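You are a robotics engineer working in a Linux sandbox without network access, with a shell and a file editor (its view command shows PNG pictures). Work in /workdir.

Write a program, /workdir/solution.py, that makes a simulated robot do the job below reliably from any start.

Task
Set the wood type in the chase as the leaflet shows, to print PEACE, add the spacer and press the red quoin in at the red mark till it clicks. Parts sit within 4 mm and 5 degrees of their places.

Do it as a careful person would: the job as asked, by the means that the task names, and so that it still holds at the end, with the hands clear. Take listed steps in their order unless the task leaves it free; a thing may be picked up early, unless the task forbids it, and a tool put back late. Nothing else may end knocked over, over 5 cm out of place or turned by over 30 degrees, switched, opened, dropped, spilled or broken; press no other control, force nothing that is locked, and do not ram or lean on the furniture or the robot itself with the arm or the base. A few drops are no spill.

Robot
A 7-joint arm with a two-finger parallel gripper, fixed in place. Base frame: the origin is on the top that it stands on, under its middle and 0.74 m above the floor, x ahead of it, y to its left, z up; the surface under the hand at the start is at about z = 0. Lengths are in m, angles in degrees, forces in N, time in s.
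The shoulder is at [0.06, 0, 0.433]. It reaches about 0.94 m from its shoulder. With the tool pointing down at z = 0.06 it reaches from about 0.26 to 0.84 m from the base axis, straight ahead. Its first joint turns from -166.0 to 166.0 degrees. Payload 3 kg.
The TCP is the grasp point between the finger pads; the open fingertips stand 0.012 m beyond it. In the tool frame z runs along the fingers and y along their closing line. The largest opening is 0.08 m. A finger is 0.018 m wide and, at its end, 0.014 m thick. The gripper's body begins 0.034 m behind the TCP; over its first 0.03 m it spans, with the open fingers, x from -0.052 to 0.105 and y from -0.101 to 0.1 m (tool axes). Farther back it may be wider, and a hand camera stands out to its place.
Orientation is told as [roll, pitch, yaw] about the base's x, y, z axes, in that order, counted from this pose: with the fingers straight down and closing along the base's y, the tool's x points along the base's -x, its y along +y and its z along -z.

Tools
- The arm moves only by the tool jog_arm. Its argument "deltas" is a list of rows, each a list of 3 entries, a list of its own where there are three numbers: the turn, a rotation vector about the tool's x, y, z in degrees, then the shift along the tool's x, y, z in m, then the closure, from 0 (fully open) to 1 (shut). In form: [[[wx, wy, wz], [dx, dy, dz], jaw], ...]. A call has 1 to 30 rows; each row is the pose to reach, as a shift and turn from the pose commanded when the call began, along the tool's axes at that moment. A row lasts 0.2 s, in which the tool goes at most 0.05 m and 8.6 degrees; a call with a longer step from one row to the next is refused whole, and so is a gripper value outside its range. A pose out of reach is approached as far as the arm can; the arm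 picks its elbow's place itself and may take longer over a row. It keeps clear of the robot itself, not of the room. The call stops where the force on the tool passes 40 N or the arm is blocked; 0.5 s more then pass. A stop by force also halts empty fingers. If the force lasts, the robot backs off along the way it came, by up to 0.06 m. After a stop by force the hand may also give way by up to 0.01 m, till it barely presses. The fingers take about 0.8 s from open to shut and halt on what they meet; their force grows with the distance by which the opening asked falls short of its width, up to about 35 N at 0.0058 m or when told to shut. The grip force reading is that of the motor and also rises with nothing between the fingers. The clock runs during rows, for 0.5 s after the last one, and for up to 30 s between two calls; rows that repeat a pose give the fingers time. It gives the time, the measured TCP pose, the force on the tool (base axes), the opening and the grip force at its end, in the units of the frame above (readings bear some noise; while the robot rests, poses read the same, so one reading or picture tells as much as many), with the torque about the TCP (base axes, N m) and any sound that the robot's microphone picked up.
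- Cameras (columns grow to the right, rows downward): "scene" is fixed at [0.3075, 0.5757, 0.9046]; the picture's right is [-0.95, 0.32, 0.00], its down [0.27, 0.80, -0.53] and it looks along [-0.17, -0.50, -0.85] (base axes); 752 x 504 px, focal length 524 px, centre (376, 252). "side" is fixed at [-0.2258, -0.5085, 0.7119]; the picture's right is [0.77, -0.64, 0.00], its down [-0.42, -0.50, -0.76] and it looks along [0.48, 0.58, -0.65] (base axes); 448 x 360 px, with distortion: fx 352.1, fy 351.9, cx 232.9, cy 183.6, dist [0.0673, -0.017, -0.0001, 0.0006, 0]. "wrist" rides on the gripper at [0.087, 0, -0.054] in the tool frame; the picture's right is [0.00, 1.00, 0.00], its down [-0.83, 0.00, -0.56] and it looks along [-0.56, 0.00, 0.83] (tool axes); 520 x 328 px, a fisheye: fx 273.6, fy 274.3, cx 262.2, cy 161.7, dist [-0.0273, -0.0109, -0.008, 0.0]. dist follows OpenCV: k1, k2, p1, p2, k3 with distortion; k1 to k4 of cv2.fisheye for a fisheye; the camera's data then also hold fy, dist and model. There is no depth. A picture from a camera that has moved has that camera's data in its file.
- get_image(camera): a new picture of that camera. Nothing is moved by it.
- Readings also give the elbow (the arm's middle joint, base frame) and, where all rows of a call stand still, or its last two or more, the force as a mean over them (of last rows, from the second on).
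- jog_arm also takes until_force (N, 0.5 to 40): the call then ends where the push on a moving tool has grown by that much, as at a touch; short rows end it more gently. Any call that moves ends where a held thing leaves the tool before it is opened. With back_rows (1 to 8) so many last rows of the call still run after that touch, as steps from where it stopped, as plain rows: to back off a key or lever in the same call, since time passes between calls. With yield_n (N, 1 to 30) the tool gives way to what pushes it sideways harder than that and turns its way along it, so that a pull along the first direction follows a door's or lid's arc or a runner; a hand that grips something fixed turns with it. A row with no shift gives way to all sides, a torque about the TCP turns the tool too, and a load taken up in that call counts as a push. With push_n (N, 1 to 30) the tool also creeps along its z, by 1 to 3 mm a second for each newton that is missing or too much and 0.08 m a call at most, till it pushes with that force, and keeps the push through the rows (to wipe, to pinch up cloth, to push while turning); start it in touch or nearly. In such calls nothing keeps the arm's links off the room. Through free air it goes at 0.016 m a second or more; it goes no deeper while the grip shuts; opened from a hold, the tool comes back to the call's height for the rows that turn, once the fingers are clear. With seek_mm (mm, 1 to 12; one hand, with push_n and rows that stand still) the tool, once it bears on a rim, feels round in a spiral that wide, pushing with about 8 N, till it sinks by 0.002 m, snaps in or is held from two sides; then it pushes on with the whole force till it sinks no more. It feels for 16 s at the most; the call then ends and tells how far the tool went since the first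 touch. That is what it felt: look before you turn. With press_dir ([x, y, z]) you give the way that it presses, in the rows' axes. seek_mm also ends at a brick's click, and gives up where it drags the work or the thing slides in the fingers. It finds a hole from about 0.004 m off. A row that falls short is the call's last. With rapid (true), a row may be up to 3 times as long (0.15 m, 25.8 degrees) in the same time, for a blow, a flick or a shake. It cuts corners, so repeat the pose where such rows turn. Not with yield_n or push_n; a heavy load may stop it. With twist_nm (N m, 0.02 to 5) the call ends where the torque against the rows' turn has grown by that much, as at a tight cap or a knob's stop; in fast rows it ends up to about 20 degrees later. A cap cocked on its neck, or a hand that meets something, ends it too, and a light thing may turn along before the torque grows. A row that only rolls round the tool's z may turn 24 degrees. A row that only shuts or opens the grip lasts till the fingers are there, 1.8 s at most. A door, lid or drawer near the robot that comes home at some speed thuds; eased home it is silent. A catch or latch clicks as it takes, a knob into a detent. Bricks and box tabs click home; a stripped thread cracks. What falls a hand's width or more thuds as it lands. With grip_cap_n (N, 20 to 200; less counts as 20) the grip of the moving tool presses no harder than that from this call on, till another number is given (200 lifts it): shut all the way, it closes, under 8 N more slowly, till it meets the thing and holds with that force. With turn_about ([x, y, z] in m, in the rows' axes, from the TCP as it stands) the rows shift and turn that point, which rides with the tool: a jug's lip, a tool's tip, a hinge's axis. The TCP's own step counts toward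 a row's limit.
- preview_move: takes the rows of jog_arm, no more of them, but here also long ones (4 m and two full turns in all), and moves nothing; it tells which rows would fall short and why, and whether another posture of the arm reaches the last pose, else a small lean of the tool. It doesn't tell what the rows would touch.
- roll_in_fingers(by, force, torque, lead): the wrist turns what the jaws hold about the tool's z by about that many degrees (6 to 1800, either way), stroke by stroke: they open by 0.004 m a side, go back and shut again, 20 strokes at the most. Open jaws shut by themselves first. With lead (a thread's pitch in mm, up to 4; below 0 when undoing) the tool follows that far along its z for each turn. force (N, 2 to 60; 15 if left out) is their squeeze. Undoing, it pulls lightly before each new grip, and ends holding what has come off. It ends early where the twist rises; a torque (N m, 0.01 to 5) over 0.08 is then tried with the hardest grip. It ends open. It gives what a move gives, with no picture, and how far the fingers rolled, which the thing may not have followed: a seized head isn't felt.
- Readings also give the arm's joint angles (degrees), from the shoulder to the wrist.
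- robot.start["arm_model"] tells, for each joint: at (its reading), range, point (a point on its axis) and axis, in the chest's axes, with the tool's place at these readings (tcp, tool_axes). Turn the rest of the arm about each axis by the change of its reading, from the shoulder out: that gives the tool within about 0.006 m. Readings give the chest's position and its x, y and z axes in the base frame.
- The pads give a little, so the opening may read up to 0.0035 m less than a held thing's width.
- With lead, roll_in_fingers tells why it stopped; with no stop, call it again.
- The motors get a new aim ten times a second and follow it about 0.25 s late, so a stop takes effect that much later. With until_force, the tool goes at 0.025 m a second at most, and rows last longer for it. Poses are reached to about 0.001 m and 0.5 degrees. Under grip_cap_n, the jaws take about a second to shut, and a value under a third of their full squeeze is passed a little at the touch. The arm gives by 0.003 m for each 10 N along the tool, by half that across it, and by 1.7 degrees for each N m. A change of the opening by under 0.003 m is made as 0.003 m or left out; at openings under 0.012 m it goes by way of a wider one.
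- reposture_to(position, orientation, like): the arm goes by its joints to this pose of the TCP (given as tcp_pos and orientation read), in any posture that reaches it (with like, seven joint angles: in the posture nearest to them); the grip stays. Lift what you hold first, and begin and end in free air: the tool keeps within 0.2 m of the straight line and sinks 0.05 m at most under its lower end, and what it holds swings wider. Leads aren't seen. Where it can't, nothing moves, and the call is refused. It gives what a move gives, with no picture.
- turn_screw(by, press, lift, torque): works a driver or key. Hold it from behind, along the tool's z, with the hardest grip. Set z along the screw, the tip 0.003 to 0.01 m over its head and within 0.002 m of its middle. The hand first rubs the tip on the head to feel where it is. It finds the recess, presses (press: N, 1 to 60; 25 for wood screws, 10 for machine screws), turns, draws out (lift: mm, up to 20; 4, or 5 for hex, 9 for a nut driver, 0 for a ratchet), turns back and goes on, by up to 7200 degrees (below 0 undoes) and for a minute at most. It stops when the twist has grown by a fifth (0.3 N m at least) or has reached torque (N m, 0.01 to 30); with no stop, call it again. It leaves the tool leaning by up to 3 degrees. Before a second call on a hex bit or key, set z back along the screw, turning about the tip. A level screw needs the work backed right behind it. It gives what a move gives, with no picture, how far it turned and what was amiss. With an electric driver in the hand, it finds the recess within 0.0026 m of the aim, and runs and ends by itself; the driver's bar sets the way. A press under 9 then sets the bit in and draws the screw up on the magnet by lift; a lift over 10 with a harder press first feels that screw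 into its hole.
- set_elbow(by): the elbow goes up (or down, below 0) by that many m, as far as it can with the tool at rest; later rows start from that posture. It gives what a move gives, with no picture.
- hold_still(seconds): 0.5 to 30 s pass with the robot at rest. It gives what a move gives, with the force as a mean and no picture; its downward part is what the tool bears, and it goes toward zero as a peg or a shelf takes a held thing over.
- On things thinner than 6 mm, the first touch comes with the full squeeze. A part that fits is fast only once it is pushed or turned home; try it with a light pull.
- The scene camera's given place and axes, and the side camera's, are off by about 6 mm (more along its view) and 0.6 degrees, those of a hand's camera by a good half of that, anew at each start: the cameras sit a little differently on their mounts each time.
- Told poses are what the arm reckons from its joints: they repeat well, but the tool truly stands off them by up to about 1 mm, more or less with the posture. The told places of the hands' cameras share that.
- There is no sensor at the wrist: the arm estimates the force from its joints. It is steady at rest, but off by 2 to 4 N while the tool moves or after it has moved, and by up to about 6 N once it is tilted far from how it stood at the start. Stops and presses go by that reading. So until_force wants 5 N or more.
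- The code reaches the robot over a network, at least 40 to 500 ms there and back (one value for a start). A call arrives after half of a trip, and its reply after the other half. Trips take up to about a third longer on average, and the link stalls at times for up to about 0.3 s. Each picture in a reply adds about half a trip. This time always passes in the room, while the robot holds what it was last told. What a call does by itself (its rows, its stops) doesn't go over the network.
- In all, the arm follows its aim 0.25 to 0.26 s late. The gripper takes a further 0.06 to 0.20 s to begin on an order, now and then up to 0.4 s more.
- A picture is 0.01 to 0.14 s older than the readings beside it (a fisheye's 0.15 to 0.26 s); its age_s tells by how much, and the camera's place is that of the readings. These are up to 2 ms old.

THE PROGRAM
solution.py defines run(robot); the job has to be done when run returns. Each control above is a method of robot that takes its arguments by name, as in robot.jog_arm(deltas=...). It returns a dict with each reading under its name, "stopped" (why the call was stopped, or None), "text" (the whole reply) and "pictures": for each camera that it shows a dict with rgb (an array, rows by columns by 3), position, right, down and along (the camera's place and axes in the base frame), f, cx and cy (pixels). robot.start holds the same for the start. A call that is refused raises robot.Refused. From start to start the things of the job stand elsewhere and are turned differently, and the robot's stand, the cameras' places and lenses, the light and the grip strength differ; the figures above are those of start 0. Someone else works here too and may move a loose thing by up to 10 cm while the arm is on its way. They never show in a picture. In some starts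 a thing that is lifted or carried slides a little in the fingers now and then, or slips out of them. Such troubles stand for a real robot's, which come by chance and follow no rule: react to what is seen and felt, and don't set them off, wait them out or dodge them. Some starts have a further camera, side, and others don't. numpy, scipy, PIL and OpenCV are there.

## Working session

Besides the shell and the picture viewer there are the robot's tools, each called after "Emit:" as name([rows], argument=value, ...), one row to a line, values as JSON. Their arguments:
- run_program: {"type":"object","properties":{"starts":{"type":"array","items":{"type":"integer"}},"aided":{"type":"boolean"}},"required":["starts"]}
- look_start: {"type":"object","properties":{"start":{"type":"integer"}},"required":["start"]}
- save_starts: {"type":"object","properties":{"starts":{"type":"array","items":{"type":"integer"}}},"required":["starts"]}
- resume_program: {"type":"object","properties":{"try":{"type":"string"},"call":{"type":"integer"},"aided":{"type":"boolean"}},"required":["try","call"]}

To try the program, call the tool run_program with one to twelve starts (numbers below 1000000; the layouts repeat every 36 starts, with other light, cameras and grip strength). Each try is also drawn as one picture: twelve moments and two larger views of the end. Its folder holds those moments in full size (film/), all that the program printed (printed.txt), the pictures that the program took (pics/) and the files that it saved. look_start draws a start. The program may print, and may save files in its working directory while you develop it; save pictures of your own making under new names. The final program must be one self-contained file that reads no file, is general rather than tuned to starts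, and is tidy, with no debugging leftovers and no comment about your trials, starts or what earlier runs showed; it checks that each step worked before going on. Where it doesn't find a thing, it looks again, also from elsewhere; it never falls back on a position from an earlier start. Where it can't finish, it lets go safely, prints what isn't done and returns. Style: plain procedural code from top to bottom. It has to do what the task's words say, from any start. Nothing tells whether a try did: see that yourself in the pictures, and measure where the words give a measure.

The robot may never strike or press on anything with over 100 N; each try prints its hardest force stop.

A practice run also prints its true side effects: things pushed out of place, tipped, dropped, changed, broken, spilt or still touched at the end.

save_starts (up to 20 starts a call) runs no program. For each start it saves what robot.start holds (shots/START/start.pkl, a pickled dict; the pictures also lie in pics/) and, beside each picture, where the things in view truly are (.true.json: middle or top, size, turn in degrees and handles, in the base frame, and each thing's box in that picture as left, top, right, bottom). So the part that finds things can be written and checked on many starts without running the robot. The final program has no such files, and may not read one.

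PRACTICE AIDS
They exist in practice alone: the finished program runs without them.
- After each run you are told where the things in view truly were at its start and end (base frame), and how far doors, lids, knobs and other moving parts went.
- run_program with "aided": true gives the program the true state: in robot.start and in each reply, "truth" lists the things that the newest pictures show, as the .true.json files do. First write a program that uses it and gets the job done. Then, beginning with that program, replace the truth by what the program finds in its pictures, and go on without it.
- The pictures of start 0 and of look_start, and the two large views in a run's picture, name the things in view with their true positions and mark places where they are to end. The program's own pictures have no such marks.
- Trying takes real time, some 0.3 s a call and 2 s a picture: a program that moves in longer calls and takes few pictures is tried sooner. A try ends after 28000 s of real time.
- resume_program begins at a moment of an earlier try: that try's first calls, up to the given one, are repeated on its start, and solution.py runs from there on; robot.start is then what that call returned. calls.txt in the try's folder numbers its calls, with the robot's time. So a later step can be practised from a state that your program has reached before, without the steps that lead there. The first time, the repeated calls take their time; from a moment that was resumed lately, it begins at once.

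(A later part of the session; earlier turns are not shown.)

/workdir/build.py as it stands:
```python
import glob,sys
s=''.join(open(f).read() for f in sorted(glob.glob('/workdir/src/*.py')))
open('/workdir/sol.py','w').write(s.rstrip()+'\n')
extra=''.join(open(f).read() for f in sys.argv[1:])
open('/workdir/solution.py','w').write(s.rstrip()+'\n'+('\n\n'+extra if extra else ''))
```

```bash
cd /workdir && cat src/c_camera.py src/d_parts.py
```

```text
# ---------------------------------------------------------------- pictures
def project(lens, points):
    """Pixels of points that are given in the camera's frame."""
    x, y, z = points[..., 0], points[..., 1], points[..., 2]
    k = lens.get("dist", np.zeros(5))
    if lens.get("model") == "fisheye":
        radius = np.hypot(x, y) + 1e-9
        angle = np.minimum(np.arctan2(radius, z), 1.3)
        square = angle * angle
        scale = angle * (1 + square * (k[0] + square * (k[1] + square * (k[2] + square * k[3])))) / radius
    else:
        z = np.maximum(z, 0.01)
        square = np.minimum((x * x + y * y) / (z * z), 2)
        scale = (1 + square * (k[0] + square * (k[1] + square * k[4]))) / z
    return np.stack([lens["cx"] + lens["f"] * x * scale, lens["cy"] + lens.get("fy", lens["f"]) * y * scale], -1)


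def pixels(view, points):
    return project(view.lens, (points - spot(view.pose)) @ view.pose[:3, :3])


def sample(image, at):
    """The image's values at pixel positions (..., 2); zero outside."""
    count = at.size // 2
    rows = np.zeros((count // 256 + 1, 256, 2), np.float32)
    rows.reshape(-1, 2)[:count] = at.reshape(-1, 2)
    values = cv2.remap(image, rows, None, cv2.INTER_LINEAR).reshape((-1,) + image.shape[2:])
    return values[:count].reshape(at.shape[:-1] + image.shape[2:])


def paint(image, at, value):
    cv2.fillPoly(image, [np.round(at * 16).astype(np.int32)], value, shift=4)


def paint_solid(image, view, pose, half, value):
    corners = carry_points(pose, corners_of(half))
    at = pixels(view, np.concatenate([corners, ((corners[:, None] + corners) / 2).reshape(-1, 3)]))
    paint(image, cv2.convexHull(at.astype(np.float32))[:, 0], value)


def camera_pose(picture):
    axes = np.stack([picture["right"], picture["down"], picture["along"]], 1)
    return pose_of(Rotation.from_matrix(axes).as_matrix(), picture["position"])


def make_view(job, camera, picture):
    """A picture as log colours, with its camera's pose and a mask of the pixels that show the scene."""
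    view = SimpleNamespace(lens=picture, told=camera_pose(picture), tool=tool_pose(job), cues=None)
    view.pose = view.told @ nudge(job.mount) if camera == "wrist" else view.told
    view.colour = np.log(cv2.GaussianBlur(picture["rgb"].astype(np.float32), (0, 0), 0.6) + 12)
    view.valid = np.zeros(picture["rgb"].shape[:2], np.float32)
    view.valid[3:-3, 3:-3] = 1
    if camera == "wrist":
        rows, columns = np.indices(view.valid.shape)
        view.valid *= np.hypot(columns - picture["cx"], rows - picture["cy"]) < 0.92 * picture["f"]
        for y in np.arange(-0.1, 0.11, 0.04):
            paint_solid(view.valid, view, view.tool @ shift(0.015, y, -0.04), np.array([0.005, 0.02, 0.007]), 0)
        for side, (thick, low, high) in [(side, finger) for side in (-1, 1) for finger in FINGER_SOLIDS]:
            middle = shift(0, side * (job.reply["gripper_width"] + thick * MM) / 2, (low + high) * MM / 2)
            paint_solid(view.valid, view, view.tool @ middle, np.array([23, thick + 4, high - low + 3]) * MM / 2, 0)
    return view


def take_view(job, camera="wrist"):
    take_reply(job, job.robot.hold_still(seconds=0.5))
    return make_view(job, camera, job.robot.get_image(camera=camera)["pictures"][camera])


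def seen_by(view, points, solids=()):
    """Whether each point shows in the view."""
    shown = sample(view.valid, pixels(view, points)) > 0.99
    return shown & ~hidden(spot(view.pose)[None], points.reshape(-1, 3), solids).reshape(shown.shape)


# ---------------------------------------------------------------- fitting models to edges
# A model is a stack of edge samples. Each holds a point, the edge's direction, the direction toward its lighter
# side (zero if unknown) and two normals that both have to face the camera for the edge to show.
def edge(start, end, lighter, normals, spacing):
    count = max(1, int(round(length(end - start) / spacing)))
    points = start + (end - start) * ((np.arange(count) + 0.5) / count)[:, None]
    return np.array([[point, unit(end - start), lighter, *normals] for point in points])


def relief_edges(outline, low, high, spacing, lighter_outside=1, hole=False):
    """The visible border of a raised shape: the foot of the walls that face the camera, the top of the others."""
    outline = np.c_[outline, np.zeros(len(outline))]
    following = np.roll(outline, -1, 0)
    sense = np.sign(np.cross(outline, following)[:, 2].sum()) * (-1 if hole else 1)
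    edges = []
    for start, end in zip(outline, following):
        out = sense * unit(np.cross(end - start, Z))
        edges += [edge(start + low * Z, end + low * Z, out * lighter_outside, (out, Z), spacing),
                  edge(start + high * Z, end + high * Z, out * lighter_outside, (-out, Z), spacing)]
    return np.concatenate(edges)


def rectangle(half):
    return np.array([(-1, -1), (1, -1), (1, 1), (-1, 1)]) * half


CHASE_EDGES = np.concatenate([relief_edges(rectangle(RAILS_HALF), FLOOR, RAIL_TOP, 5 * MM),
                              relief_edges(rectangle(CHANNEL_HALF), FLOOR, RAIL_TOP - 1.5 * MM, 5 * MM, hole=True)])
BOARD_EDGES = np.concatenate([relief_edges(rectangle(BOARD_HALF), 0, BOARD_TOP, 15 * MM, lighter_outside=0),
                              CHASE_EDGES + np.outer([1, 0, 0, 0, 0], CHASE_ON_BOARD)])


def edges_in_view(view, model, pose, solids=()):
    """The model's samples that show, with their pixels and their normals in the picture (toward the lighter side)."""
    sight = unit(spot(invert(pose) @ view.pose) - model[:, 0])
    model = model[((model[:, 3:] * sight[:, None]).sum(-1) > [0, 0.05]).all(1)]
    points = carry_points(pose, model[:, 0])
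    at, ahead, aside = (pixels(view, carry_points(pose, model[:, 0] + step * 1e-4))
                        for step in (0, model[:, 1], model[:, 2]))
    normals = unit(ahead - at)[:, ::-1] * [1, -1]
    normals *= np.where(((aside - at) * normals).sum(1) < 0, -1, 1)[:, None]
    shown = seen_by(view, points + unit(spot(view.pose) - points) * 2 * MM, solids)
    return model[shown], at[shown], normals[shown]


def match_edges(view, model, pose, reach, solids=()):
    """Search along each sample's normal, up to reach metres away, for the edge in the picture."""
    model, at, normals = edges_in_view(view, model, pose, solids)
    span = max(1.5, reach * view.lens["f"] / length(spot(view.pose) - spot(pose)))
    offsets = np.arange(-np.ceil(span * 2) - 2, np.ceil(span * 2) + 2.1) / 2
    line = at[:, None] + normals[:, None] * offsets[:, None]
    profile = sum(sample(view.colour, line + k * (normals[:, ::-1] * [1, -1])[:, None]) for k in (-1.2, 0, 1.2)) / 3
    change = profile[:, 2:] - profile[:, :-2]
    strength = length(change) * (sample(view.valid, line[:, 1:-1]) > 0.99)
    peaks = (strength[:, 1:-1] >= strength[:, 2:]) & (strength[:, 1:-1] > strength[:, :-2])
    peaks &= (change[:, 1:-1, :2].sum(-1) > 0) | (length(model[:, 2]) == 0)[:, None]
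    merit = peaks * np.sqrt(strength[:, 1:-1]) * np.exp(-0.5 * (offsets[2:-2] / span) ** 2)
    best, rows = merit.argmax(1) + 1, np.arange(len(at))
    before, peak, after = (strength[rows, best + k] for k in (-1, 0, 1))
    found = offsets[best + 1] + 0.25 * (after - before) / np.maximum(2 * peak - before - after, 1e-6)
    good = (merit.max(1) > 0) & (peak > 0.02)
    weights = np.minimum(peak / 0.12, 1)
    return model[good, 0], (at + normals * found[:, None])[good], normals[good], weights[good], span, len(at)


def fit_edges(views, model, pose, doubt, reaches, solids=(), mount=None):
    """Move a model until its edges lie on those of the views.

    doubt holds how far the pose may be off along and about its own axes (m, degrees; zero holds it fast). With
    mount, the wrist camera's mounting error is fitted along. Returns the pose, the mount and the share that fits.
    """
    spread = np.r_[doubt[:3], np.radians(doubt[3:]), [] if mount is None else [4 * MM] * 3 + [0.008] * 3]
    free = np.nonzero(spread)[0]
    values = np.zeros(len(spread))
    if mount is not None:
        values[6:] = mount / spread[6:]

    def misses(values, matches):
        placed = pose @ nudge((values * spread)[:6])
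        eyes = [view.pose if mount is None else view.told @ nudge((values * spread)[6:]) for view in views]
        return np.concatenate([((project(view.lens, carry_points(invert(eye) @ placed, match[0])) - match[1])
                                * match[2]).sum(1) for view, eye, match in zip(views, eyes, matches)])

    for reach in reaches:
        matches = [match_edges(view, model, pose @ nudge((values * spread)[:6]), reach, solids) for view in views]
        trust = np.concatenate([match[3] for match in matches])
        scale = np.concatenate([np.full(len(match[3]), match[4] / 3) for match in matches])
        miss = misses(values, matches)
        slopes = np.stack([misses(values + 1e-3 * np.eye(len(values))[i], matches) - miss for i in free], 1) / 1e-3
        step = np.zeros(len(free))
        for _ in range(4):
            weighted = slopes.T * trust / (scale ** 2 + (miss + slopes @ step) ** 2) / 4
            step = -np.linalg.solve(weighted @ slopes + np.eye(len(free)), weighted @ miss + values[free])
        values[free] += step
        for view in views if mount is not None else []:
            view.pose = view.told @ nudge((values * spread)[6:])
    share = (np.abs(miss + slopes @ step) < 1).sum() / max(10, sum(match[5] for match in matches))
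    return pose @ nudge((values * spread)[:6]), (values * spread)[6:], share


# ---------------------------------------------------------------- finding the board, the chase and the leaflet
def map_points(frame, half, cell, height):
    columns, rows = np.meshgrid(*(np.arange(-round(size / cell), round(size / cell) + 1) * cell for size in half))
    return carry_points(frame, np.stack([columns, rows, np.full_like(rows, height)], -1))


def map_slopes(features):
    features = cv2.GaussianBlur(features, (0, 0), 1)
    return np.stack([cv2.Sobel(features, -1, 1, 0), cv2.Sobel(features, -1, 0, 1)], -1) / 8


def search_board(job, views, frame, half, cell, yaws):
    """Correlate the board's warm outline and the chase's dark rails with the views. Returns the pose and its lead."""
    points, evidence, cover = map_points(frame, half, cell, FLOOR), 0, 0.5
    for view in views:
        colour = sample(view.colour, pixels(view, points))
        shown = cv2.erode(seen_by(view, points, room_solids(job)[:1]).astype(np.float32), np.ones((7, 7)))
        slopes = map_slopes(np.dstack([colour[..., 0] - colour[..., 2], colour[..., 1] / 2]))
        evidence = evidence + slopes / (length(slopes) + 0.05)[..., None] * shown[..., None, None]
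        cover = cover + shown
    evidence = (evidence / np.sqrt(cover)[..., None, None]).reshape(points.shape[:2] + (4,)).astype(np.float32)
    found = []
    for yaw in yaws:
        extent = np.abs(turn(Z, yaw)[:2, :2]) @ BOARD_HALF + 5 * cell
        on_board = np.abs(map_points(turn(Z, -yaw), extent, cell, 0))[..., :2]
        on_chase = np.abs(map_points(shift(*-CHASE_ON_BOARD) @ turn(Z, -yaw), extent, cell, 0))[..., :2]
        board, plate, rails, channel = (np.clip((size - where).min(-1) / cell + 0.5, 0, 1) for size, where in
                                        ((BOARD_HALF, on_board), (PLATE_HALF, on_chase), (RAILS_HALF, on_chase),
                                         (CHANNEL_HALF, on_chase)))
        template = map_slopes(np.dstack([board - plate, channel - rails]).astype(np.float32))
        scores = cv2.matchTemplate(evidence, template.reshape(board.shape + (4,)), cv2.TM_CCORR)
        _, score, _, (column, row) = cv2.minMaxLoc(scores)
        x, y = (np.array([column, row]) - (np.array(scores.shape[::-1]) - 1) / 2) * cell
        found.append((score, frame @ flat(x, y, yaw)))
    score, pose = max(found, key=lambda entry: entry[0])
    return pose, score / max([other for other, rival in found if angle_between(pose, rival) > 20], default=score)


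# ---------------------------------------------------------------- models of the parts
QUOIN_SECTION = [(8, 10.2), (-8, 10.2), (-8, -4.5), (-5, -10.5), (5, -10.5), (8, -4.5)]  # x and z in mm
QUOIN_STRIP = np.array([1.2, 17]) * MM


def section_of(kind):
    """The outline of a part's body as seen along its y axis, counter-clockwise in x and z."""
    if kind == "quoin":
        return np.array(QUOIN_SECTION) * MM
    relief = RELIEF if kind in GLYPHS else 0
    return rectangle((SIZE[kind][[0, 2]] - [0, relief]) / 2) - [0, relief / 2]


def part_edges(kind, spacing):
    corners = np.insert(section_of(kind), 1, 0, axis=1)
    following, end = np.roll(corners, -1, 0), SIZE[kind] * Y / 2
    normals = unit(np.cross(Y, following - corners))
    edges = []
    for corner, next_corner, normal, before in zip(corners, following, normals, np.roll(normals, 1, 0)):
        for start, stop, other in ((corner - end, corner + end, before), (corner + end, next_corner + end, Y),
                                   (corner - end, next_corner - end, -Y)):
            pairs = [(-normal, other), (-other, normal)] + [(normal, other)] * bool(normal @ other < 0.7)
            edges += [edge(start, stop, np.zeros(3), pair, spacing) for pair in pairs]
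    top = SIZE[kind][2] / 2
    for i, outline in enumerate(GLYPHS.get(kind, [])):
        edges.append(relief_edges(np.array(outline) * MM, top - RELIEF, top, spacing, hole=i > 0))
    if kind == "quoin":
        edges.append(relief_edges(rectangle(QUOIN_STRIP), top, top, spacing, lighter_outside=-1))
    return np.concatenate(edges)


def part_patches(kind, spacing):
    """Samples of a part's faces: their points, their normals (as long as the area they stand for) and their hues."""
    body = dict(spacer=METAL, quoin=RED).get(kind, WOOD)
    half = np.array([SIZE[kind][0] / 2, SIZE[kind][1] / 2, section_of(kind)[:, 1].max()])
    patches = []
    for axis, side in [(axis, side) for axis in range(3) for side in (-1, 1)]:
        printed = kind in GLYPHS and (axis, side) == (2, 1)
        counts = np.ceil(2 * half / spacing * (2 if printed else 1)).astype(int)
        ticks = [[side] if i == axis else (np.arange(counts[i]) * 2 + 1) / counts[i] - 1 for i in range(3)]
        points = np.stack(grid(*ticks), -1) * half
        normal = side * np.eye(3)[axis] * 4 * half.prod() / half[axis] / len(points)
        for point in points:
            inked = printed and sum(cv2.pointPolygonTest(np.float32(outline), point[:2] / MM, False) > 0
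                                    for outline in GLYPHS[kind]) == 1
            hue = dict(fir=GREEN, star=RED).get(kind, INK) if inked else body
            patches.append([*(point + inked * RELIEF * Z), *normal, hue])
    return np.array(patches)


INK, RED, GREEN, WOOD, METAL = range(2, 7)  # channels of a cue image, after two for the edges' direction
EDGES = {kind: part_edges(kind, 2 * MM) for kind in SIZE}
ROUGH_EDGES = {kind: part_edges(kind, 5 * MM) for kind in SIZE}
PATCHES = {kind: part_patches(kind, 8 * MM) for kind in SIZE}
FACES = [np.eye(4), turn(X, 90), turn(X, -90), turn(Y, 90), turn(Y, -90), turn(Y, 180)]
RESTS = [(kind, shift(z=np.abs(face[2, :3]) @ SIZE[kind] / 2) @ face)
         for kind in SIZE for face in FACES[:2 if kind == "spacer" else 6]]
EDGE_COST, HUE_WEIGHT = 0.25, 0.15 / MM


def ramp(values, low, high):
    return np.clip((values - low) / (high - low), 0, 1)


def cues_of(job, colour, valid, blur):
    """An image of cues: the edges' doubled direction, then how much each pixel speaks for or against each hue."""
    across, down = (cv2.Sobel(colour, -1, *order) / 8 for order in ((1, 0), (0, 1)))
    doubled = np.dstack([(down * down - across * across).sum(-1), -2 * (across * down).sum(-1)])
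    slope = np.sqrt(length(doubled)) + 1e-6
    crest = ramp(slope / cv2.dilate(slope, np.ones((3, 3))), 0.5, 0.9)
    edges = unit(doubled) * (crest * ramp(np.log(slope), np.log(0.018), np.log(0.11)))[..., None]
    edges = cv2.GaussianBlur(edges, (0, 0), blur) * np.hypot(1, 1.5 * blur)
    red, green, blue = np.moveaxis(cv2.GaussianBlur(colour, (0, 0), 0.8) - job.board_colour, -1, 0)
    warm, rosy = (red + green) / 2 - blue, red - 1.5 * green + blue / 2
    reddish, greenish = ramp(rosy, 0.15, 0.35), ramp(-rosy, 0.12, 0.3)
    plain = 1 - reddish - greenish
    wood, grey, dark = plain * ramp(warm, 0.03, 0.17), plain * ramp(-warm, 0.02, 0.15), ramp(-green, 0.1, 0.6)
    metal = 0.5 + 0.1 * grey - 0.5 * np.maximum(1 - plain + wood, grey * ramp(-green, 0.6, 1))
    hues = np.dstack([grey * (0.3 + 0.7 * dark), reddish, greenish, wood, metal]) - 0.5
    return (np.dstack([edges / np.maximum(length(edges), 1)[..., None], hues]) * valid[..., None]).astype(np.float32)


def view_cues(job, view):
    if view.cues is None:
        view.cues = cues_of(job, view.colour, view.valid, 0.7)
    return view.cues


def doubled_direction(vectors):
    x, y = np.moveaxis(unit(vectors), -1, 0)
    return np.stack([x * x - y * y, 2 * x * y], -1)


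def agreement(job, views, kind, pose, solids=()):
    """How well the views bear out a part at a pose: as a sum over its edges and faces, and as a share of the best."""
    total, best, weights = 0, 1e-9, 1e-9
    for view in views:
        eye = spot(invert(pose) @ view.pose)
        model, at, normals = edges_in_view(view, EDGES[kind], pose, solids)
        lengths = 2 * MM * length(np.cross(model[:, 1], unit(eye)))
        support = -(sample(view_cues(job, view), at)[:, :2] * doubled_direction(normals)).sum(1)
        points = carry_points(pose, PATCHES[kind][:, :3])
        areas = np.maximum(PATCHES[kind][:, 3:6] @ unit(eye), 0) * seen_by(view, points, solids) * HUE_WEIGHT
        cues = sample(view_cues(job, view), pixels(view, points))
        hues = cues[np.arange(len(points)), PATCHES[kind][:, 6].astype(int)]
        weight = length(eye) ** -2
        total += weight * (lengths @ (support - EDGE_COST) + areas @ hues)
        best += weight * (lengths.sum() * (1 - EDGE_COST) + areas.sum() * (0.1 if kind == "spacer" else 0.5))
        weights += weight
    return total / weights, total / best


# ---------------------------------------------------------------- finding parts
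def lowest(kind, poses):
    return poses[..., 2, 3] - np.abs(poses[..., 2, :3]) @ SIZE[kind] / 2


def beyond_board(job, points):
    """How far points lie outside the board's outline (below 0: inside), along the board's x and y."""
    return np.abs(carry_points(invert(job.board), points)[..., :2]) - BOARD_HALF


def supports_at(job, point):
    """Frames under a point whose z = 0 plane a part may lie on: board, table, slopes over an edge, the chase."""
    beyond = beyond_board(job, point[None])[0]
    on_chase = (np.abs(carry_points(invert(job.chase), point[None])[0, :2]) - RAILS_HALF).max()
    heights = [BOARD_TOP] * bool(beyond.max() < 0.012 and on_chase > 0) + [0] * bool(beyond.max() > 0)
    heights += [FLOOR, RAIL_TOP] * bool(on_chase < 0.01)
    frames = [shift(*point[:2], height) @ turn(Z, yaw_of(job.board)) for height in heights]
    if -0.012 < beyond.max() < 0.035:
        out = job.board[:3, beyond.argmax()] * np.sign(job.board[:3, beyond.argmax()] @ (point - spot(job.board)))
        rim = shift(*(point - out * beyond.max())[:2], BOARD_TOP) @ turn(Z, np.degrees(np.arctan2(out[1], out[0])))
        frames += [rim @ turn(Y, slope) @ shift(beyond.max() - 0.002) for slope in (15, 25)]
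    return frames


def any_supports(job, point):
    """Frames of many heights and slopes, for a part that leans or lies on something else."""
    height, bearing, slope = grid([0.012, 0.022, 0.032], np.arange(0, 360, 45) + yaw_of(job.board), [14, 32])
    return shift(*point[:2], height) @ turn(Z, bearing) @ turn(Y, slope)


def rest_scores(job, view, support, rests, yaws, steps, cell):
    """One view's rough agreement with each rest (kind and face) at each yaw and each step on a support."""
    level, reach = 0.016, 22
    at = pixels(view, map_points(support, np.full(2, (reach + steps) * cell), cell / 2, level))
    cues = cues_of(job, sample(view.colour, at), sample(view.valid, at) > 0.99, 1.3)[::2, ::2]
    windows = np.lib.stride_tricks.sliding_window_view(cues, (2 * steps + 1,) * 2, (0, 1))
    windows = windows.reshape(-1, (2 * steps + 1) ** 2)
    eye = spot(invert(support) @ view.pose)

    def on_map(points):
        return eye[:2] + (points[..., :2] - eye[:2]) * (eye[2] - level) / (eye[2] - points[..., 2:])

    def cells(points):
        x, y = np.moveaxis(np.clip(np.rint(on_map(points) / cell).astype(int) + reach, 0, 2 * reach), -1, 0)
        return (y * (2 * reach + 1) + x) * cues.shape[2]

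    scores = []
    for kind, rest in rests:
        poses, model, patches = turn(Z, yaws) @ rest, ROUGH_EDGES[kind], PATCHES[kind]
        sight = unit(spot(invert(poses) @ pose_of(position=eye)))
        row, index = np.nonzero((sight @ model[:, 3].T > 0) & (sight @ model[:, 4].T > 0.05))
        points, along = (np.einsum("nij,nj->ni", poses[row, :3, :3], model[index, i]) for i in (0, 1))
        points += spot(rest)
        lengths = 4.5 * MM * length(np.cross(along, unit(eye)))
        direction = doubled_direction(on_map(points + along * 1e-4) - on_map(points)) * lengths[:, None]
        areas = sight @ patches[:, 3:6].T * HUE_WEIGHT
        facing = np.nonzero(areas > 0)
        hue_cells = cells(carry_points(poses, patches[:, :3])[facing]) + patches[facing[1], 6].astype(int)
        entries = np.r_[direction[:, 0], direction[:, 1], areas[facing]].astype(np.float32)
        places = np.r_[row, row, facing[0]], np.r_[cells(points), cells(points) + 1, hue_cells]
        templates = csr_matrix((entries, places), (len(yaws), len(windows)))
        scores.append(templates @ windows - EDGE_COST * np.bincount(row, lengths, len(yaws))[:, None])
    return np.array(scores)


def refine_part(views, kind, pose, axes, doubt, solids=()):
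    """Fit a rough pose to the edges. The doubt (mm, degrees) is along and about the axes of another pose."""
    frame = pose_of(axes[:3, :3], spot(pose))
    model = EDGES[kind] @ (invert(frame) @ pose)[:3, :3].T
    doubt = np.multiply(doubt, [MM, MM, MM, 1, 1, 1])
    return fit_edges(views, model, frame, doubt, np.array([3, 2, 1.2, 1]) * MM, solids)[0] @ invert(frame) @ pose


def plausible(job, kind, poses, support):
    """Whether parts at these poses could lie still on the support."""
    beyond = beyond_board(job, spot(poses)).max(-1)
    if support[2, 2] < 0.999:
        return (np.abs(lowest(kind, poses)) < 4 * MM) & (beyond > -2 * MM)
    return beyond > 6 * MM if support[2, 3] < MM else beyond < 4 * MM


def rough_guesses(job, views, point, kinds, anyhow=False):
    """Scores, kinds, poses and supports for a part near a point, best first."""
    rests, steps, cell = [rest for rest in RESTS if rest[0] in kinds], 7, 2 * MM
    yaws = np.arange(0, 180 if kinds == ["spacer"] else 360, 10)
    y, x = grid(*[np.arange(-steps, steps + 1) * cell] * 2)
    weights = unit(np.array([1 / length(spot(view.pose) - point) for view in views])) ** 2
    rough = []
    for support in (any_supports if anyhow else supports_at)(job, point):
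        scores = sum(weight * rest_scores(job, view, support, rests, yaws, steps, cell)
                     for view, weight in zip(views, weights))
        for (kind, rest), score in zip(rests, scores):
            for _ in range(2):
                row, column = np.divmod(np.argsort(-score.ravel())[:60], len(x))
                poses = support @ flat(x[column], y[column], yaws[row]) @ rest
                for i in np.nonzero(plausible(job, kind, poses, support) | anyhow)[0][:1]:
                    rough.append((score[row[i], column[i]], kind, poses[i], support))
                score[np.abs((yaws - yaws[row[0]] + 180) % 360 - 180) < 45] = -1
    return sorted(rough, key=lambda entry: -entry[0])


def guesses_at(job, views, point, kinds, solids, anyhow=False):
    """The likeliest kinds and poses of a part near a point, fitted to the views."""
    rough, guesses = rough_guesses(job, views, point, kinds, anyhow), []
    for score, kind, pose, support in rough[:12]:
        if score > 0.6 * rough[0][0]:
            doubt = [4, 4, 0, 0, 0, 8] if support[2, 2] > 0.999 else [4, 4, 2, 3, 8, 8]
            for _ in range(1 + anyhow):
                pose = refine_part(views, kind, pose, support, [4, 4, 4, 8, 8, 8] if anyhow else doubt, solids)
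            score, quality = agreement(job, views, kind, pose, solids)
            guesses.append(SimpleNamespace(kind=kind, pose=pose, score=score, quality=quality))
    return guesses
```

```bash
cd /workdir && cat src/e_look.py; cat hook_log.py; cat lg.sh; cat dev.py | head -120; cat t4.py; ls runs
```

```text
# ---------------------------------------------------------------- choosing views
def view_worth(job, eyes, points, distance):
    """How well cameras at these poses would show each point, and the directions that they see it from."""
    at = project(job.lens, carry_points(invert(eyes), points)) - [job.lens["cx"], job.lens["cy"]]
    inside = np.clip(np.minimum(0.8 - length(at) / job.lens["f"], 0.2 - at[..., 1] / job.lens["f"]) * 12, 0, 1)
    inside *= np.clip((job.lens["cy"] + at[..., 1]) / 25, 0, 1)
    sight = spot(eyes)[:, None] - points
    near = np.minimum(1, distance / length(sight)) ** 2
    steep = np.interp(unit(sight)[..., 2], [0.35, 0.65, 0.94, 1], [0, 1, 1, 0.4])
    return inside * near * steep * ~hidden(spot(eyes), points, room_solids(job)), unit(sight)


def look_at(job, points, distance, views):
    """Add the wrist view to a list that adds most to what those views show of the points."""
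    aims = points[np.unique(np.linspace(0, len(points) - 1, 15).astype(int))]
    index, bearing, tilt, away = grid(np.arange(len(aims)), np.arange(0, 360, 30 if len(aims) > 1 else 15),
                                      [-24, -10, 4, 18], np.array([0.95, 1.2, 1.7][:2 + (len(aims) == 1)]) * distance)
    focus = carry_points(job.wrist_camera, away[:, None] * unit(np.array([0, -0.12, 1])))
    tools = pose_of(position=aims[index]) @ turn(Z, bearing) @ DOWN @ turn(Y, tilt) @ pose_of(position=-focus)
    joints, strain, gap = check_ways(tools[:, None], job.reply["gripper_width"], all_solids(job))
    able = np.isfinite(strain) & (gap > 0.012)
    joints, strain = joints[able, 0], strain[able]
    worth, sight = view_worth(job, tools[able] @ job.wrist_camera, points, distance)
    for view in views:
        had, direction = view_worth(job, view.pose[None], points, distance)
        worth *= 1 - had * (0.5 + 0.45 * np.exp(5 * ((sight * direction).sum(-1) - 1)))
    effort = strain / 8 + length((joints - joint_angles(job)) * [1, 1, 1, 1, 0.5, 0.5, 0.3]) / 600
    for choice in np.argsort(-worth.sum(1) / (1 + effort))[:40:5]:
        if travel(job, joints[choice]):
            views.append(take_view(job))
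            return


def best_views(job, views, point, count):
    """The views that show a point best, from different sides."""
    worth, sight = view_worth(job, np.array([view.pose for view in views]), point[None], 0.1)
    worth, chosen = worth[:, 0] + [1e-3 * seen_by(view, point[None], room_solids(job))[0] for view in views], []
    while len(chosen) < count and worth.max() > 0:
        chosen.append(worth.argmax())
        worth *= 1 - np.exp(8 * (sight[:, 0] @ sight[chosen[-1], 0] - 1))
        worth[chosen] = 0
    return [views[i] for i in chosen]


# ---------------------------------------------------------------- surveying the bench
def board_area(job, margin):
    """Points that cover the board and the table around it."""
    x, y = grid(np.linspace(-1, 1, 21) * (BOARD_HALF[0] + margin), np.linspace(-BOARD_HALF[1] - margin, 0.17, 9))
    return carry_points(job.board, np.c_[x, y, np.full_like(x, 0.02)])


def leaflet_poses(job, x, foot, yaw):
    return job.board @ flat(x, foot, yaw) @ turn(X, 90 - LEAFLET_LEAN) @ shift(y=LEAFLET_HALF[1])


def set_chase(job, pose):
    for part in job.parts:
        if part.placed:
            part.pose = pose @ invert(job.chase) @ part.pose
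    job.chase = pose


def set_board(job, pose, doubt):
    """Note the board's pose. Until the leaflet is seen, keep a wide berth of where it stands behind the board."""
    job.board = pose
    set_chase(job, pose @ shift(*CHASE_ON_BOARD))
    job.leaflet, job.leaflet_doubt = leaflet_poses(job, -0.04, 0.17, 0), doubt


def find_leaflet(job, views):
    """Place the leaflet's face where its outline meets the most edges."""
    model = relief_edges(rectangle(LEAFLET_HALF), 0, 0, 0.02, lighter_outside=0)
    x, foot, yaw = grid(np.arange(-0.2, 0.15, 0.007), np.arange(0.15, 0.25, 0.004), np.arange(-6, 6.1, 1.5))
    poses, score = leaflet_poses(job, x, foot, yaw), 0
    for view in views:
        edges = np.ascontiguousarray(cues_of(job, view.colour, view.valid, 2)[..., :2])
        at, ahead = (pixels(view, carry_points(poses, model[::2, 0] + step * model[::2, 1])) for step in (0, 1e-4))
        score = score + (sample(edges, at) * doubled_direction(ahead - at)).sum((1, 2))
    pose, _, share = fit_edges(views, model, poses[score.argmax()], [6 * MM, 4 * MM, 4 * MM, 0.5, 1, 1],
                               np.array([6, 4, 3]) * MM, stand_solids())
    if share > 0.5:
        job.leaflet, job.leaflet_doubt = pose, 4 * MM


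def fit_board(job, views, margin):
    """Look all over the board, fit it and the wrist camera's mount, and take its colour. Returns whether it fits."""
    for count in range(8):
        look_at(job, board_area(job, margin), 0.28, views)
        if count == 2 and views:
            set_board(job, search_board(job, views, job.board, (0.48, 0.25), 3 * MM, np.arange(-6, 6.1))[0], 0.02)
    if not views:
        return False
    pose, mount, share = fit_edges(views, BOARD_EDGES, job.board, [0.01, 0.01, 0, 0, 0, 2],
                                   np.array([8, 6, 4, 3, 2, 2]) * MM, stand_solids() + part_solids(job), job.mount)
    if share < 0.55:
        return False
    job.mount = mount
    set_board(job, pose, 0.02)
    points = board_area(job, -0.01)
    points = points[beyond_board(job, points).max(1) < -0.005]
    colours = [sample(view.colour, pixels(view, points))[seen_by(view, points, all_solids(job))] for view in views]
    job.board_colour = np.median(np.concatenate(colours), 0).astype(np.float32)
    find_leaflet(job, views)
    return True


def find_board(job, views):
    """Find the board, starting from the given views and adding more from high up. Returns close views of it."""
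    x, y = grid(np.arange(0.2, 0.8, 0.1), np.arange(-0.6, 0.61, 0.15))
    for _ in range(4):
        pose, lead = search_board(job, views, shift(0.35), (0.8, 1.0), 8 * MM, np.arange(0, 360, 3))
        if lead > 1.15:
            set_board(job, pose, 0.05)
            close_views = []
            if fit_board(job, close_views, 0.07):
                return close_views
        for _ in range(2):
            look_at(job, np.c_[x, y, np.zeros_like(x)], 0.55, views)
    raise Unfinished("the board with the chase was not found")


def hue_map(job, views, points):
    """How much each point has the hues of a part in all the views."""
    total, weights = 0, 0.03
    for view in views:
        shown = seen_by(view, points, room_solids(job))
        hues = cues_of(job, sample(view.colour, pixels(view, points)), shown, 1)[..., INK:METAL] + 0.5
        weight = view_worth(job, view.pose[None], points.reshape(-1, 3), 0.28)[0].reshape(shown.shape) + 0.01
        weight *= cv2.erode(np.float32(shown), np.ones((3, 3)))
        total, weights = total + hues * weight[..., None], weights + weight
    ink, *hues = np.moveaxis(total / weights[..., None], -1, 0)
    coloured = np.max(hues, 0)
    off_chase = (np.abs(carry_points(invert(job.chase), points)[..., :2]) - PLATE_HALF).max(-1) > 0.008
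    on_board = beyond_board(job, points).max(-1) < -0.01
    amid = np.maximum(cv2.dilate(ramp(coloured, 0.4, 0.9), np.ones((11, 11))), on_board)
    return np.minimum(ramp(coloured, 0.15, 0.6) + ramp(ink, 0.2, 0.5) * off_chase * amid, 1)


def part_at(job, views, point, kinds, anyhow=False):
    """The part that the views show at a point, with all the guesses at its kind and pose; None if there is none."""
    views, solids = best_views(job, views, point, 4), room_solids(job) + part_solids(job)
    guesses = guesses_at(job, views, point, kinds, solids, anyhow) if views else []
    best = max(guesses, key=lambda guess: guess.score, default=None)
    if best and length((spot(best.pose) - point)[:2]) > 0.01:
        guesses += guesses_at(job, views, spot(best.pose), kinds, solids, anyhow)
    guesses = [guess for guess in guesses if guess.quality > 0.15
               and all(length(spot(guess.pose) - spot(other.pose)) > 0.014 for other in job.parts)]
    if not guesses:
        return None
    guesses.sort(key=lambda guess: -guess.score)
    return SimpleNamespace(**vars(guesses[0]), guesses=guesses, views=views, placed=False, named=False)


def find_coloured(job, views):
    """Add the wood type and the quoin where the views show them and they are not known yet."""
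    points = map_points(job.board, BOARD_HALF + 0.2, 3 * MM, 0.022)
    blobs = hue_map(job, views, points)
    for _ in range(18):
        for part in job.parts:
            blobs[(np.abs(carry_points(invert(part.pose), points)) < SIZE[part.kind] / 2 + 8 * MM).all(-1)] = 0
        smooth = cv2.GaussianBlur(blobs, (0, 0), 3.5)
        if smooth.max() < 0.3:
            break
        point = points.reshape(-1, 3)[smooth.argmax()]
        blobs[length(points - point) < 0.018] = 0
        part = part_at(job, views, point, COLOURED)
        job.parts += [part] if part else []


def find_spacer(job, views, area):
    """Add the spacer. Bare metal has no hue of its own, so its outline is tried all over the area."""
    points = map_points(job.board, BOARD_HALF + 0.2, 0.03, 0.022).reshape(-1, 3)
    points = points[length(points[:, None] - area).min(1) < 0.04]
    solids = room_solids(job) + part_solids(job)
    rough = []
    for point in points[gaps(pose_of(position=points)[:, None], np.zeros(3), np.zeros(1), solids) > 0]:
        showing = best_views(job, views, point, 3)
        rough += rough_guesses(job, showing, point, ["spacer"])[:1] if showing else []
    rough.sort(key=lambda entry: -entry[0])
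    found = [part_at(job, views, spot(pose), ["spacer"]) for _, _, pose, _ in rough[:12]]
    job.parts += sorted(filter(None, found), key=lambda part: -part.score)[:1]


def name_parts(job):
    """Give each loose part the kind that fits it best, with no kind more often than the set has it."""
    loose = [part for part in job.parts if not part.placed]
    stock = LINE[len(job.parts) - len(loose):] + SPARES
    scores = np.array([[max((guess.score for guess in part.guesses if guess.kind == kind), default=0)
                        for kind in stock] for part in loose]).reshape(-1, len(stock))
    for part in loose:
        part.named = False
    for row, column in zip(*linear_sum_assignment(scores, maximize=True)):
        if scores[row, column] > 0:
            guess = next(guess for guess in loose[row].guesses if guess.kind == stock[column])
            vars(loose[row]).update(vars(guess), named=True)


def forget(job, part):
    job.parts = [other for other in job.parts if other is not part]


def list_parts(job, views, area):
    """Bring the list of parts up to date with fresh views of an area."""
    for part in job.parts:
        if not part.placed and length(area - spot(part.pose)).min() < 0.04:
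            showing = best_views(job, views, spot(part.pose), 3)
            if not part.named or showing and agreement(job, showing, part.kind, part.pose)[1] < 0.15:
                forget(job, part)
    find_coloured(job, views)
    if all(part.kind != "spacer" for part in job.parts):
        find_spacer(job, views, area)
    name_parts(job)


import pickle, time, traceback, sys
LOG=open('log.txt','w'); DEPTH=[0]; REC=[]; JOB=[None]
def say(*a): print(' '*DEPTH[0]+' '.join(str(x) for x in a),file=LOG,flush=True)
def mm(v): return np.round(np.array(v)*1000,1).tolist()
class Rec:
    def __init__(s, r): s.r=r; s.start=r.start; s.Refused=r.Refused; REC.append(('start','',{},r.start)); s.t=0; s.truth={}
    def __getattr__(s, n):
        def f(**k):
            t=time.time()
            try: o=getattr(s.r,n)(**k)
            except s.r.Refused as e:
                say('REFUSED',n,str(e)[:200]); raise
            s.t+=time.time()-t
            REC.append((n,'',k,o))
            for t in o.get('truth',[]): s.truth[t['name'],tuple(np.round(t['centre'],2)) if 'letter e' in t['name'] else 0]=t
            if o.get('stopped') and 'as much as was asked' not in o['stopped']: say('#',len(REC)-1,'STOP',n,o['stopped'][:70],o['contact_force'])
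            if o.get('heard'): say('#',len(REC)-1,'HEARD',o['heard'],n,o.get('contact_force'))
            return o
        return f
def ptxt(p):
    if p is None: return 'None'
    j=JOB[0]; q=invert(j.chase)@p.pose
    return f"{p.kind}{mm(spot(q))} y{yaw_of(q):.1f} t{np.degrees(np.arccos(np.clip(q[2,2],-1,1))):.0f} q{p.quality:.2f} s{p.score*1000:.0f} v{len(p.views)}"
def etxt(d): return f"{mm(spot(d))} {np.round(Rotation.from_matrix(d[:3,:3]).as_rotvec(degrees=True),1).tolist()}"
def ttxt(p):
    T=list(JOB[0].robot.truth.values())
    if not T or p is None: return ''
    t=min([t for t in T if t['size'][1]==.042],key=lambda t:length(spot(p.pose)-t['centre']))
    return f"| true {t['name'][:8]} d{mm((spot(p.pose)-t['centre'])@JOB[0].chase[:3,:3])} y{(yaw_of(p.pose)-t['yaw']+180)%360-180:.0f} t{t['tilt']}"
def wrap(name,after=None,before=None,enter=False):
    g=globals(); f=g[name]
    def w(*a,**k):
        b=before(*a) if before else None
        if enter: say(f'{name} #{len(REC)}',b if isinstance(b,str) else ''); DEPTH[0]+=1
        try: r=f(*a,**k)
        finally: DEPTH[0]-=enter
        if after:
            t=after(r,b,*a)
            if t: say(name+':',t)
        return r
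    g[name]=w
def force(j): return np.round(np.array(j.reply['contact_force'])@j.chase[:3,:3],1).tolist()
def plantxt(r,b,j,part,slot):
    if r is None: return 'NONE'
    ax='xyz'[np.abs(r.grip[:3,1]).argmax()]; t=lambda P:f"{np.degrees(np.arcsin((P@r.grip)[2,0])):.0f}"
    return f"{ax} {t(part.pose)}->{t(r.place)} {'chase' if r.in_chase else 'board'} {mm(spot(invert(slot_pose(j,slot))@r.place))} c{r.cost:.1f}"
wrap('begin',lambda r,b,*a:JOB.__setitem__(0,r))
for n in('survey','search_near','search_widely','deliver','push_home','press_quoin','stand_clear','shove','check_line'):
    if n in globals(): wrap(n,enter=True)
wrap('set_part',before=lambda j,s:LINE[s],enter=True)
wrap('list_parts',lambda r,b,j,*a:'; '.join(ptxt(p)+('' if p.named else ' UNNAMED') for p in j.parts if not p.placed))
wrap('inspect',lambda r,b,j,p:f'#{len(REC)} '+ptxt(r)+ttxt(r))
wrap('plan_pick',plantxt)
wrap('pick',lambda r,b,j,p,g:f"{r} w{j.reply['gripper_width']} hover {etxt(invert(b)@p.pose)}",lambda j,p,g:p.pose.copy(),enter=True)
wrap('measure_grip',lambda r,b,j,v:etxt(pose_of(b[:3,:3].T)@j.grip@invert(b)@pose_of(b[:3,:3])*0+invert(pose_of(position=spot(invert(b))))@invert(j.grip)@b@pose_of(position=spot(invert(b))))+f" q{agreement(j,[v],j.held.kind,j.held.pose)[1]:.2f}"+ttxt(j.held),lambda j,v:j.grip.copy())
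wrap('refit_chase',lambda r,b,j,v:f"{r} {etxt(invert(b)@j.chase)}",lambda j,v:j.chase.copy())
wrap('creep',lambda r,b,j,g,f,s:f"#{len(REC)-1} {mm((spot(tool_pose(j))-spot(g))@j.chase[:3,:3])} F{force(j)} {'stop' if j.reply['stopped'] else ''}")
wrap('go_to',lambda r,b,*a:None if r else 'FAILED')
wrap('travel',lambda r,b,*a:None if r else 'FAILED')
wrap('settle_at',lambda r,b,j,g,*a:None if r else 'FAILED '+etxt(invert(g)@tool_pose(j))+str(j.reply['joint angles']))
SNAP=[]
def snap(name,j,**k): SNAP.append(dict(name=name,n=len(REC),mount=j.mount.copy(),board=j.board,chase=j.chase,leaflet=j.leaflet,colour=j.board_colour,grip=j.grip,held=j.held and j.held.kind,parts=[(p.kind,p.pose.copy(),p.placed,p is j.held) for p in j.parts],**k))
for n in ('measure_grip','inspect','pick','refit_chase'):
    wrap(n,lambda r,b,j,*a,n=n:snap(n+'>',j),lambda j,*a,n=n:snap(n,j))
_run=run
def run(robot):
    robot=Rec(robot); t0=time.time()
    try: _run(robot)
    except Exception: traceback.print_exc(); say(traceback.format_exc())
    say('real',round(time.time()-t0),'in calls',round(robot.t),'calls',len(REC),'robot time',JOB[0].reply['time_s'])
    pickle.dump(REC,open('rec.pkl','wb')); pickle.dump(SNAP,open('snap.pkl','wb'))
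#!/bin/bash
# lg.sh run from-pattern [lines]
sed -n "/$2/,\$p" runs/$1/log.txt | grep -v "refit_chase: True" | cut -c1-${4:-150} | head -${3:-60}
from sol import *; import sol,time,pickle,sys,lay; from mont import mont
def mkjob(st):
    return SimpleNamespace(reply=st,mount=np.zeros(6),board=None,fixed_eyes=[],parts=[],clicked=False,held=None,grip=None,chase=None)
def trueboard(s):
    c,yaw,_=lay.board(s); return flat(c[0],c[1],yaw)
def perr(a,b):
    d=invert(b)@a; return (spot(d)*1000).round(1).tolist(),round(float(angle_between(a,b)),1)
import glob
RECS={int(f.split('start')[1].split('/')[0]):f for f in sorted(glob.glob('/workdir/runs/01[56]_start*/rec.pkl'))}
def load(s,f=None):
    L=pickle.load(open(f or RECS[s],'rb')); st=L[0][3]; job=mkjob(st); job.lens=st['pictures']['wrist']
    job.wrist_camera=invert(tool_pose(job))@camera_pose(job.lens)
    job.first=[make_view(job,c,p) for c,p in st['pictures'].items()]; V=[]
    for n,tag,k,o in L[1:]:
        if 'tcp_pos' in o: job.reply=o
        if n=='get_image':
            v=make_view(job,k['camera'],o['pictures'][k['camera']]); v.tag=tag; v.truth=[dict(t,name=lay.short(t['name'])) for t in o.get('truth',[])]; v.width=job.reply['gripper_width']; V.append(v)
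    return job,V
def truths(V):
    T={}
    for v in V:
        for t in v.truth: T[t['name'],tuple(np.round(t['centre'],2))]=t
    return list(T.values())
def draw(v,items,k=2,crop=None):
    im=cv2.resize((255*np.clip(v.lens['rgb'][:,:,::-1]/np.percentile(v.lens['rgb'],99),0,1)**.8).astype(np.uint8),None,fx=k,fy=k,interpolation=cv2.INTER_CUBIC)
    for model,pose,col in items:
        for u in edges_in_view(v,model,pose)[1]: cv2.circle(im,tuple(np.round(((u+.5)*k-.5)*16).astype(int)),12,col,-1,16,4)
    if crop is not None:
        c=(pixels(v,crop[0])*k).astype(int); r=int(crop[1]*274/length(spot(v.pose)-crop[0])*k)
        im=cv2.resize(cv2.getRectSubPix(im,(2*r,2*r),(float(c[0]),float(c[1]))),(crop[2],crop[2]),interpolation=cv2.INTER_AREA)
    return im
import os
def calib(s):
    job,V=load(s); W=[v for v in V if v.tag=='survey']; f=f'/workdir/cache/{s}.pkl'
    p,job.mount,L=pickle.load(open(f,'rb')); set_board(job,p,.004); job.leaflet=L
    for v in V: v.pose=v.told@nudge(job.mount)
    points = board_area(job, -0.01); points = points[beyond_board(job, points).max(1) < -0.005]
    job.board_colour=np.median(np.concatenate([sample(view.colour, pixels(view, points))[seen_by(view, points, all_solids(job))] for view in W]), 0).astype(np.float32)
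    return job,V,W
KIND={k.lower():k for k in WIDTH}
def tilt(p): return np.degrees(np.arccos(np.clip(p[2,2],-1,1)))
def judge(g,t):
    if g is None: return False,'none'
    d=length(spot(g.pose)-t['centre'])*1000; dt=tilt(g.pose)-t['tilt']; dy=(yaw_of(g.pose)-t['yaw']+180)%360-180
    if g.kind=='spacer': dy=(dy+90)%180-90; dt=0 if t['tilt']>45 else dt
    if g.kind=='quoin': dy=(dy+90)%180-90
    if t['tilt']>45: dy=0
    return g.kind==KIND[t['name']] and d<3 and abs(dt)<5 and abs(dy)<5, f"{g.kind} d{d:.1f} t{dt:.0f} y{dy:.0f} s{g.score*1000:.0f} q{g.quality:.2f}"
def truejob(s,sign=1):
    st=lay.start(s); job=mkjob(st); set_board(job,trueboard(s),.004); job.lens=st['pictures']['wrist']
    job.wrist_camera=invert(tool_pose(job))@camera_pose(job.lens); job.fixed_eyes=[p['position'] for c,p in st['pictures'].items() if c!='wrist']
    for t in lay.things(s):
        c=np.array(t['centre'])
        if t['name']=='leaflet':
            l=spot(invert(job.board)@shift(*c)); job.leaflet=leaflet_poses(job,l[0],l[1]-.0965,(t['yaw']-yaw_of(job.board)+90)%180-90)
        if t['name'] not in KIND: continue
        R=turn(Z,t['yaw'])
        if t['tilt']>150: R=R@turn(Y,180)
        elif t['tilt']>50: R=R@turn(Y,90*sign)
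        if 0<abs(t['tilt']-90*round(t['tilt']/90)):
            b=beyond_board(job,c[None])[0]; out=job.board[:3,b.argmax()]*np.sign(job.board[:3,b.argmax()]@(c-spot(job.board)))
            R=turn(np.cross(Z,out),abs(t['tilt']-90*round(t['tilt']/90)))@R
        job.parts.append(SimpleNamespace(kind=KIND[t['name']],pose=shift(*c)@R,placed=False,named=True))
    return job
def gtxt(kind,pose,g):
    T=pose@g; return f"{'xyz'[np.abs(g[:3,1]).argmax()]}{np.degrees(np.arcsin(T[2,0])):.0f}"

class Run:
    def __init__(s,d):
        s.d=glob.glob(f'/workdir/runs/{d}')[0]; s.rec=pickle.load(open(s.d+'/rec.pkl','rb')); s.snap=pickle.load(open(s.d+'/snap.pkl','rb'))
    def job(s,sn):
        st=s.rec[0][3]; job=mkjob(st); job.lens=st['pictures']['wrist']; job.wrist_camera=invert(tool_pose(job))@camera_pose(job.lens)
        job.mount,job.board,job.chase,job.leaflet,job.board_colour,job.grip=[sn[k] for k in('mount','board','chase','leaflet','colour','grip')]; job.leaflet_doubt=.004
        job.fixed_eyes=[p['position'] for c,p in st['pictures'].items() if c!='wrist']
        for k,p,pl,h in sn['parts']:
            job.parts.append(SimpleNamespace(kind=k,pose=p.copy(),placed=pl,named=True,views=[],guesses=[]))
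            if h: job.held=job.parts[-1]
        job.reply=[o for _,_,_,o in s.rec[:sn['n']] if 'tcp_pos' in o][-1]
        return job
    def view(s,job,n):
        """last picture before call n"""
        i=max(i for i in range(n) if s.rec[i][0]=='get_image'); keep=job.reply; job.reply=s.rec[i-1][3]
        c=s.rec[i][2]['camera']; v=make_view(job,c,s.rec[i][3]['pictures'][c]); job.reply=keep; v.n=i
        v.truth=[dict(t,name=lay.short(t['name'])) for t in s.rec[i][3].get('truth',[])]; return v
    def at(s,n,name=None):
        return s.job([x for x in s.snap if x['n']<=n and (name is None or x['name']==name)][-1])
def plot(job,centre,half=.16,px=440,mark=None,extra=()):
    im=np.full((px,px,3),255,np.uint8); F=invert(pose_of(job.board[:3,:3],centre))
    def uv(P): q=carry_points(F,P); return np.c_[px/2+q[:,0]/half*px/2,px/2-q[:,1]/half*px/2]
    def box(pose,h,col,t=1): cv2.polylines(im,[cv2.convexHull(uv(carry_points(pose,corners_of(np.array(h)))).astype(np.int32))],True,col,t,16)
    box(job.board,(*BOARD_HALF,0),(0,160,220)); box(job.chase,(*RAILS_HALF,0),(0,0,0)); box(job.chase,(*CHANNEL_HALF,0),(0,0,0)); box(*stand_solids()[0][:2],(200,0,0),2); box(job.leaflet,(*LEAFLET_HALF,0),(0,150,0))
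    for r in (.25,.8): cv2.circle(im,tuple(uv(SHOULDER[None])[0].astype(int).tolist()),int(r/half*px/2),(200,200,200))
    for p in job.parts:
        box(p.pose,SIZE[p.kind]/2,(0,0,255) if p is mark else (90,90,90)); cv2.putText(im,f"{p.kind}{tilt(p.pose):.0f}",tuple((uv(spot(p.pose)[None])[0]+[-14,4]).astype(int).tolist()),0,.4,(0,0,0))
    for pose,h in extra: box(pose,h,(200,0,200))
    return im
import os; os.environ['OMP_NUM_THREADS']=os.environ['OPENBLAS_NUM_THREADS']='1'
from dev import *; from multiprocessing import Pool; cv2.setNumThreads(0)
def one(s):
    job=truejob(s); t0=time.time(); out=[]
    for slot,kind in enumerate(LINE):
        c=[p for p in job.parts if p.kind==kind and not p.placed]
        if not c: 
            job.parts.append(SimpleNamespace(kind=kind,pose=slot_pose(job,slot),placed=True)); out.append(kind+':unseen'); continue
        part=min(c,key=lambda p:length(spot(p.pose)-spot(job.chase))); txt=[]
        for k in range(5):
            pl=plan_pick(job,part,slot)
            if pl is None:
                g,_=square_grips(kind); txt.append('NOPICK' if not np.isfinite(grip_costs(job,part,part.pose,g,PICK_ROOM)).any() else 'NOPLACE'); break
            d=spot(invert(slot_pose(job,slot))@pl.place)*1000
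            txt.append(gtxt(kind,part.pose,pl.grip)+(f"[{-d[0]:.0f},{d[2]:.0f}]" if pl.in_chase and (d[0]<-3.5 or d[2]>1.5) else '')); part.pose=pl.place
            if pl.in_chase: break
            P=pl.place; i=np.abs(P[2,:3]).argmax(); up=P[:3,i]*np.sign(P[2,i]); ax=np.cross(up,Z); R=turn(unit(ax),np.degrees(np.arcsin(length(ax))))@pose_of(P[:3,:3])
            part.pose=shift(*spot(P)[:2],BOARD_TOP+SIZE[kind][i]/2)@R
        else: txt.append('LOOP')
        part.pose=slot_pose(job,slot); part.placed=True; out.append(kind+':'+'>'.join(txt))
    return f"{s} {time.time()-t0:.0f}s "+' '.join(out)
S=[int(a) for a in sys.argv[1:]] or range(36)
with Pool(2) as p: print('\n'.join(p.map(one,S,1)))
002_start1
004_start15
005_start15
006_start11
007_start11
008_start11
009_start11
010_start11
011_start11
012_start11
013_start11
014_start11
015_start0
015_start1
015_start6
016_start10
016_start13
016_start17
016_start2
016_start21
016_start25
016_start27
016_start28
016_start3
016_start32
016_start5
016_start8
017_start16
017_start31
018_start0
018_start11
018_start12
018_start13
018_start15
018_start28
018_start6
018_start8
```

```bash
cd /workdir && python3 build.py hook_log.py && python3 -c "import solution"
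```

```text
(no output)
```

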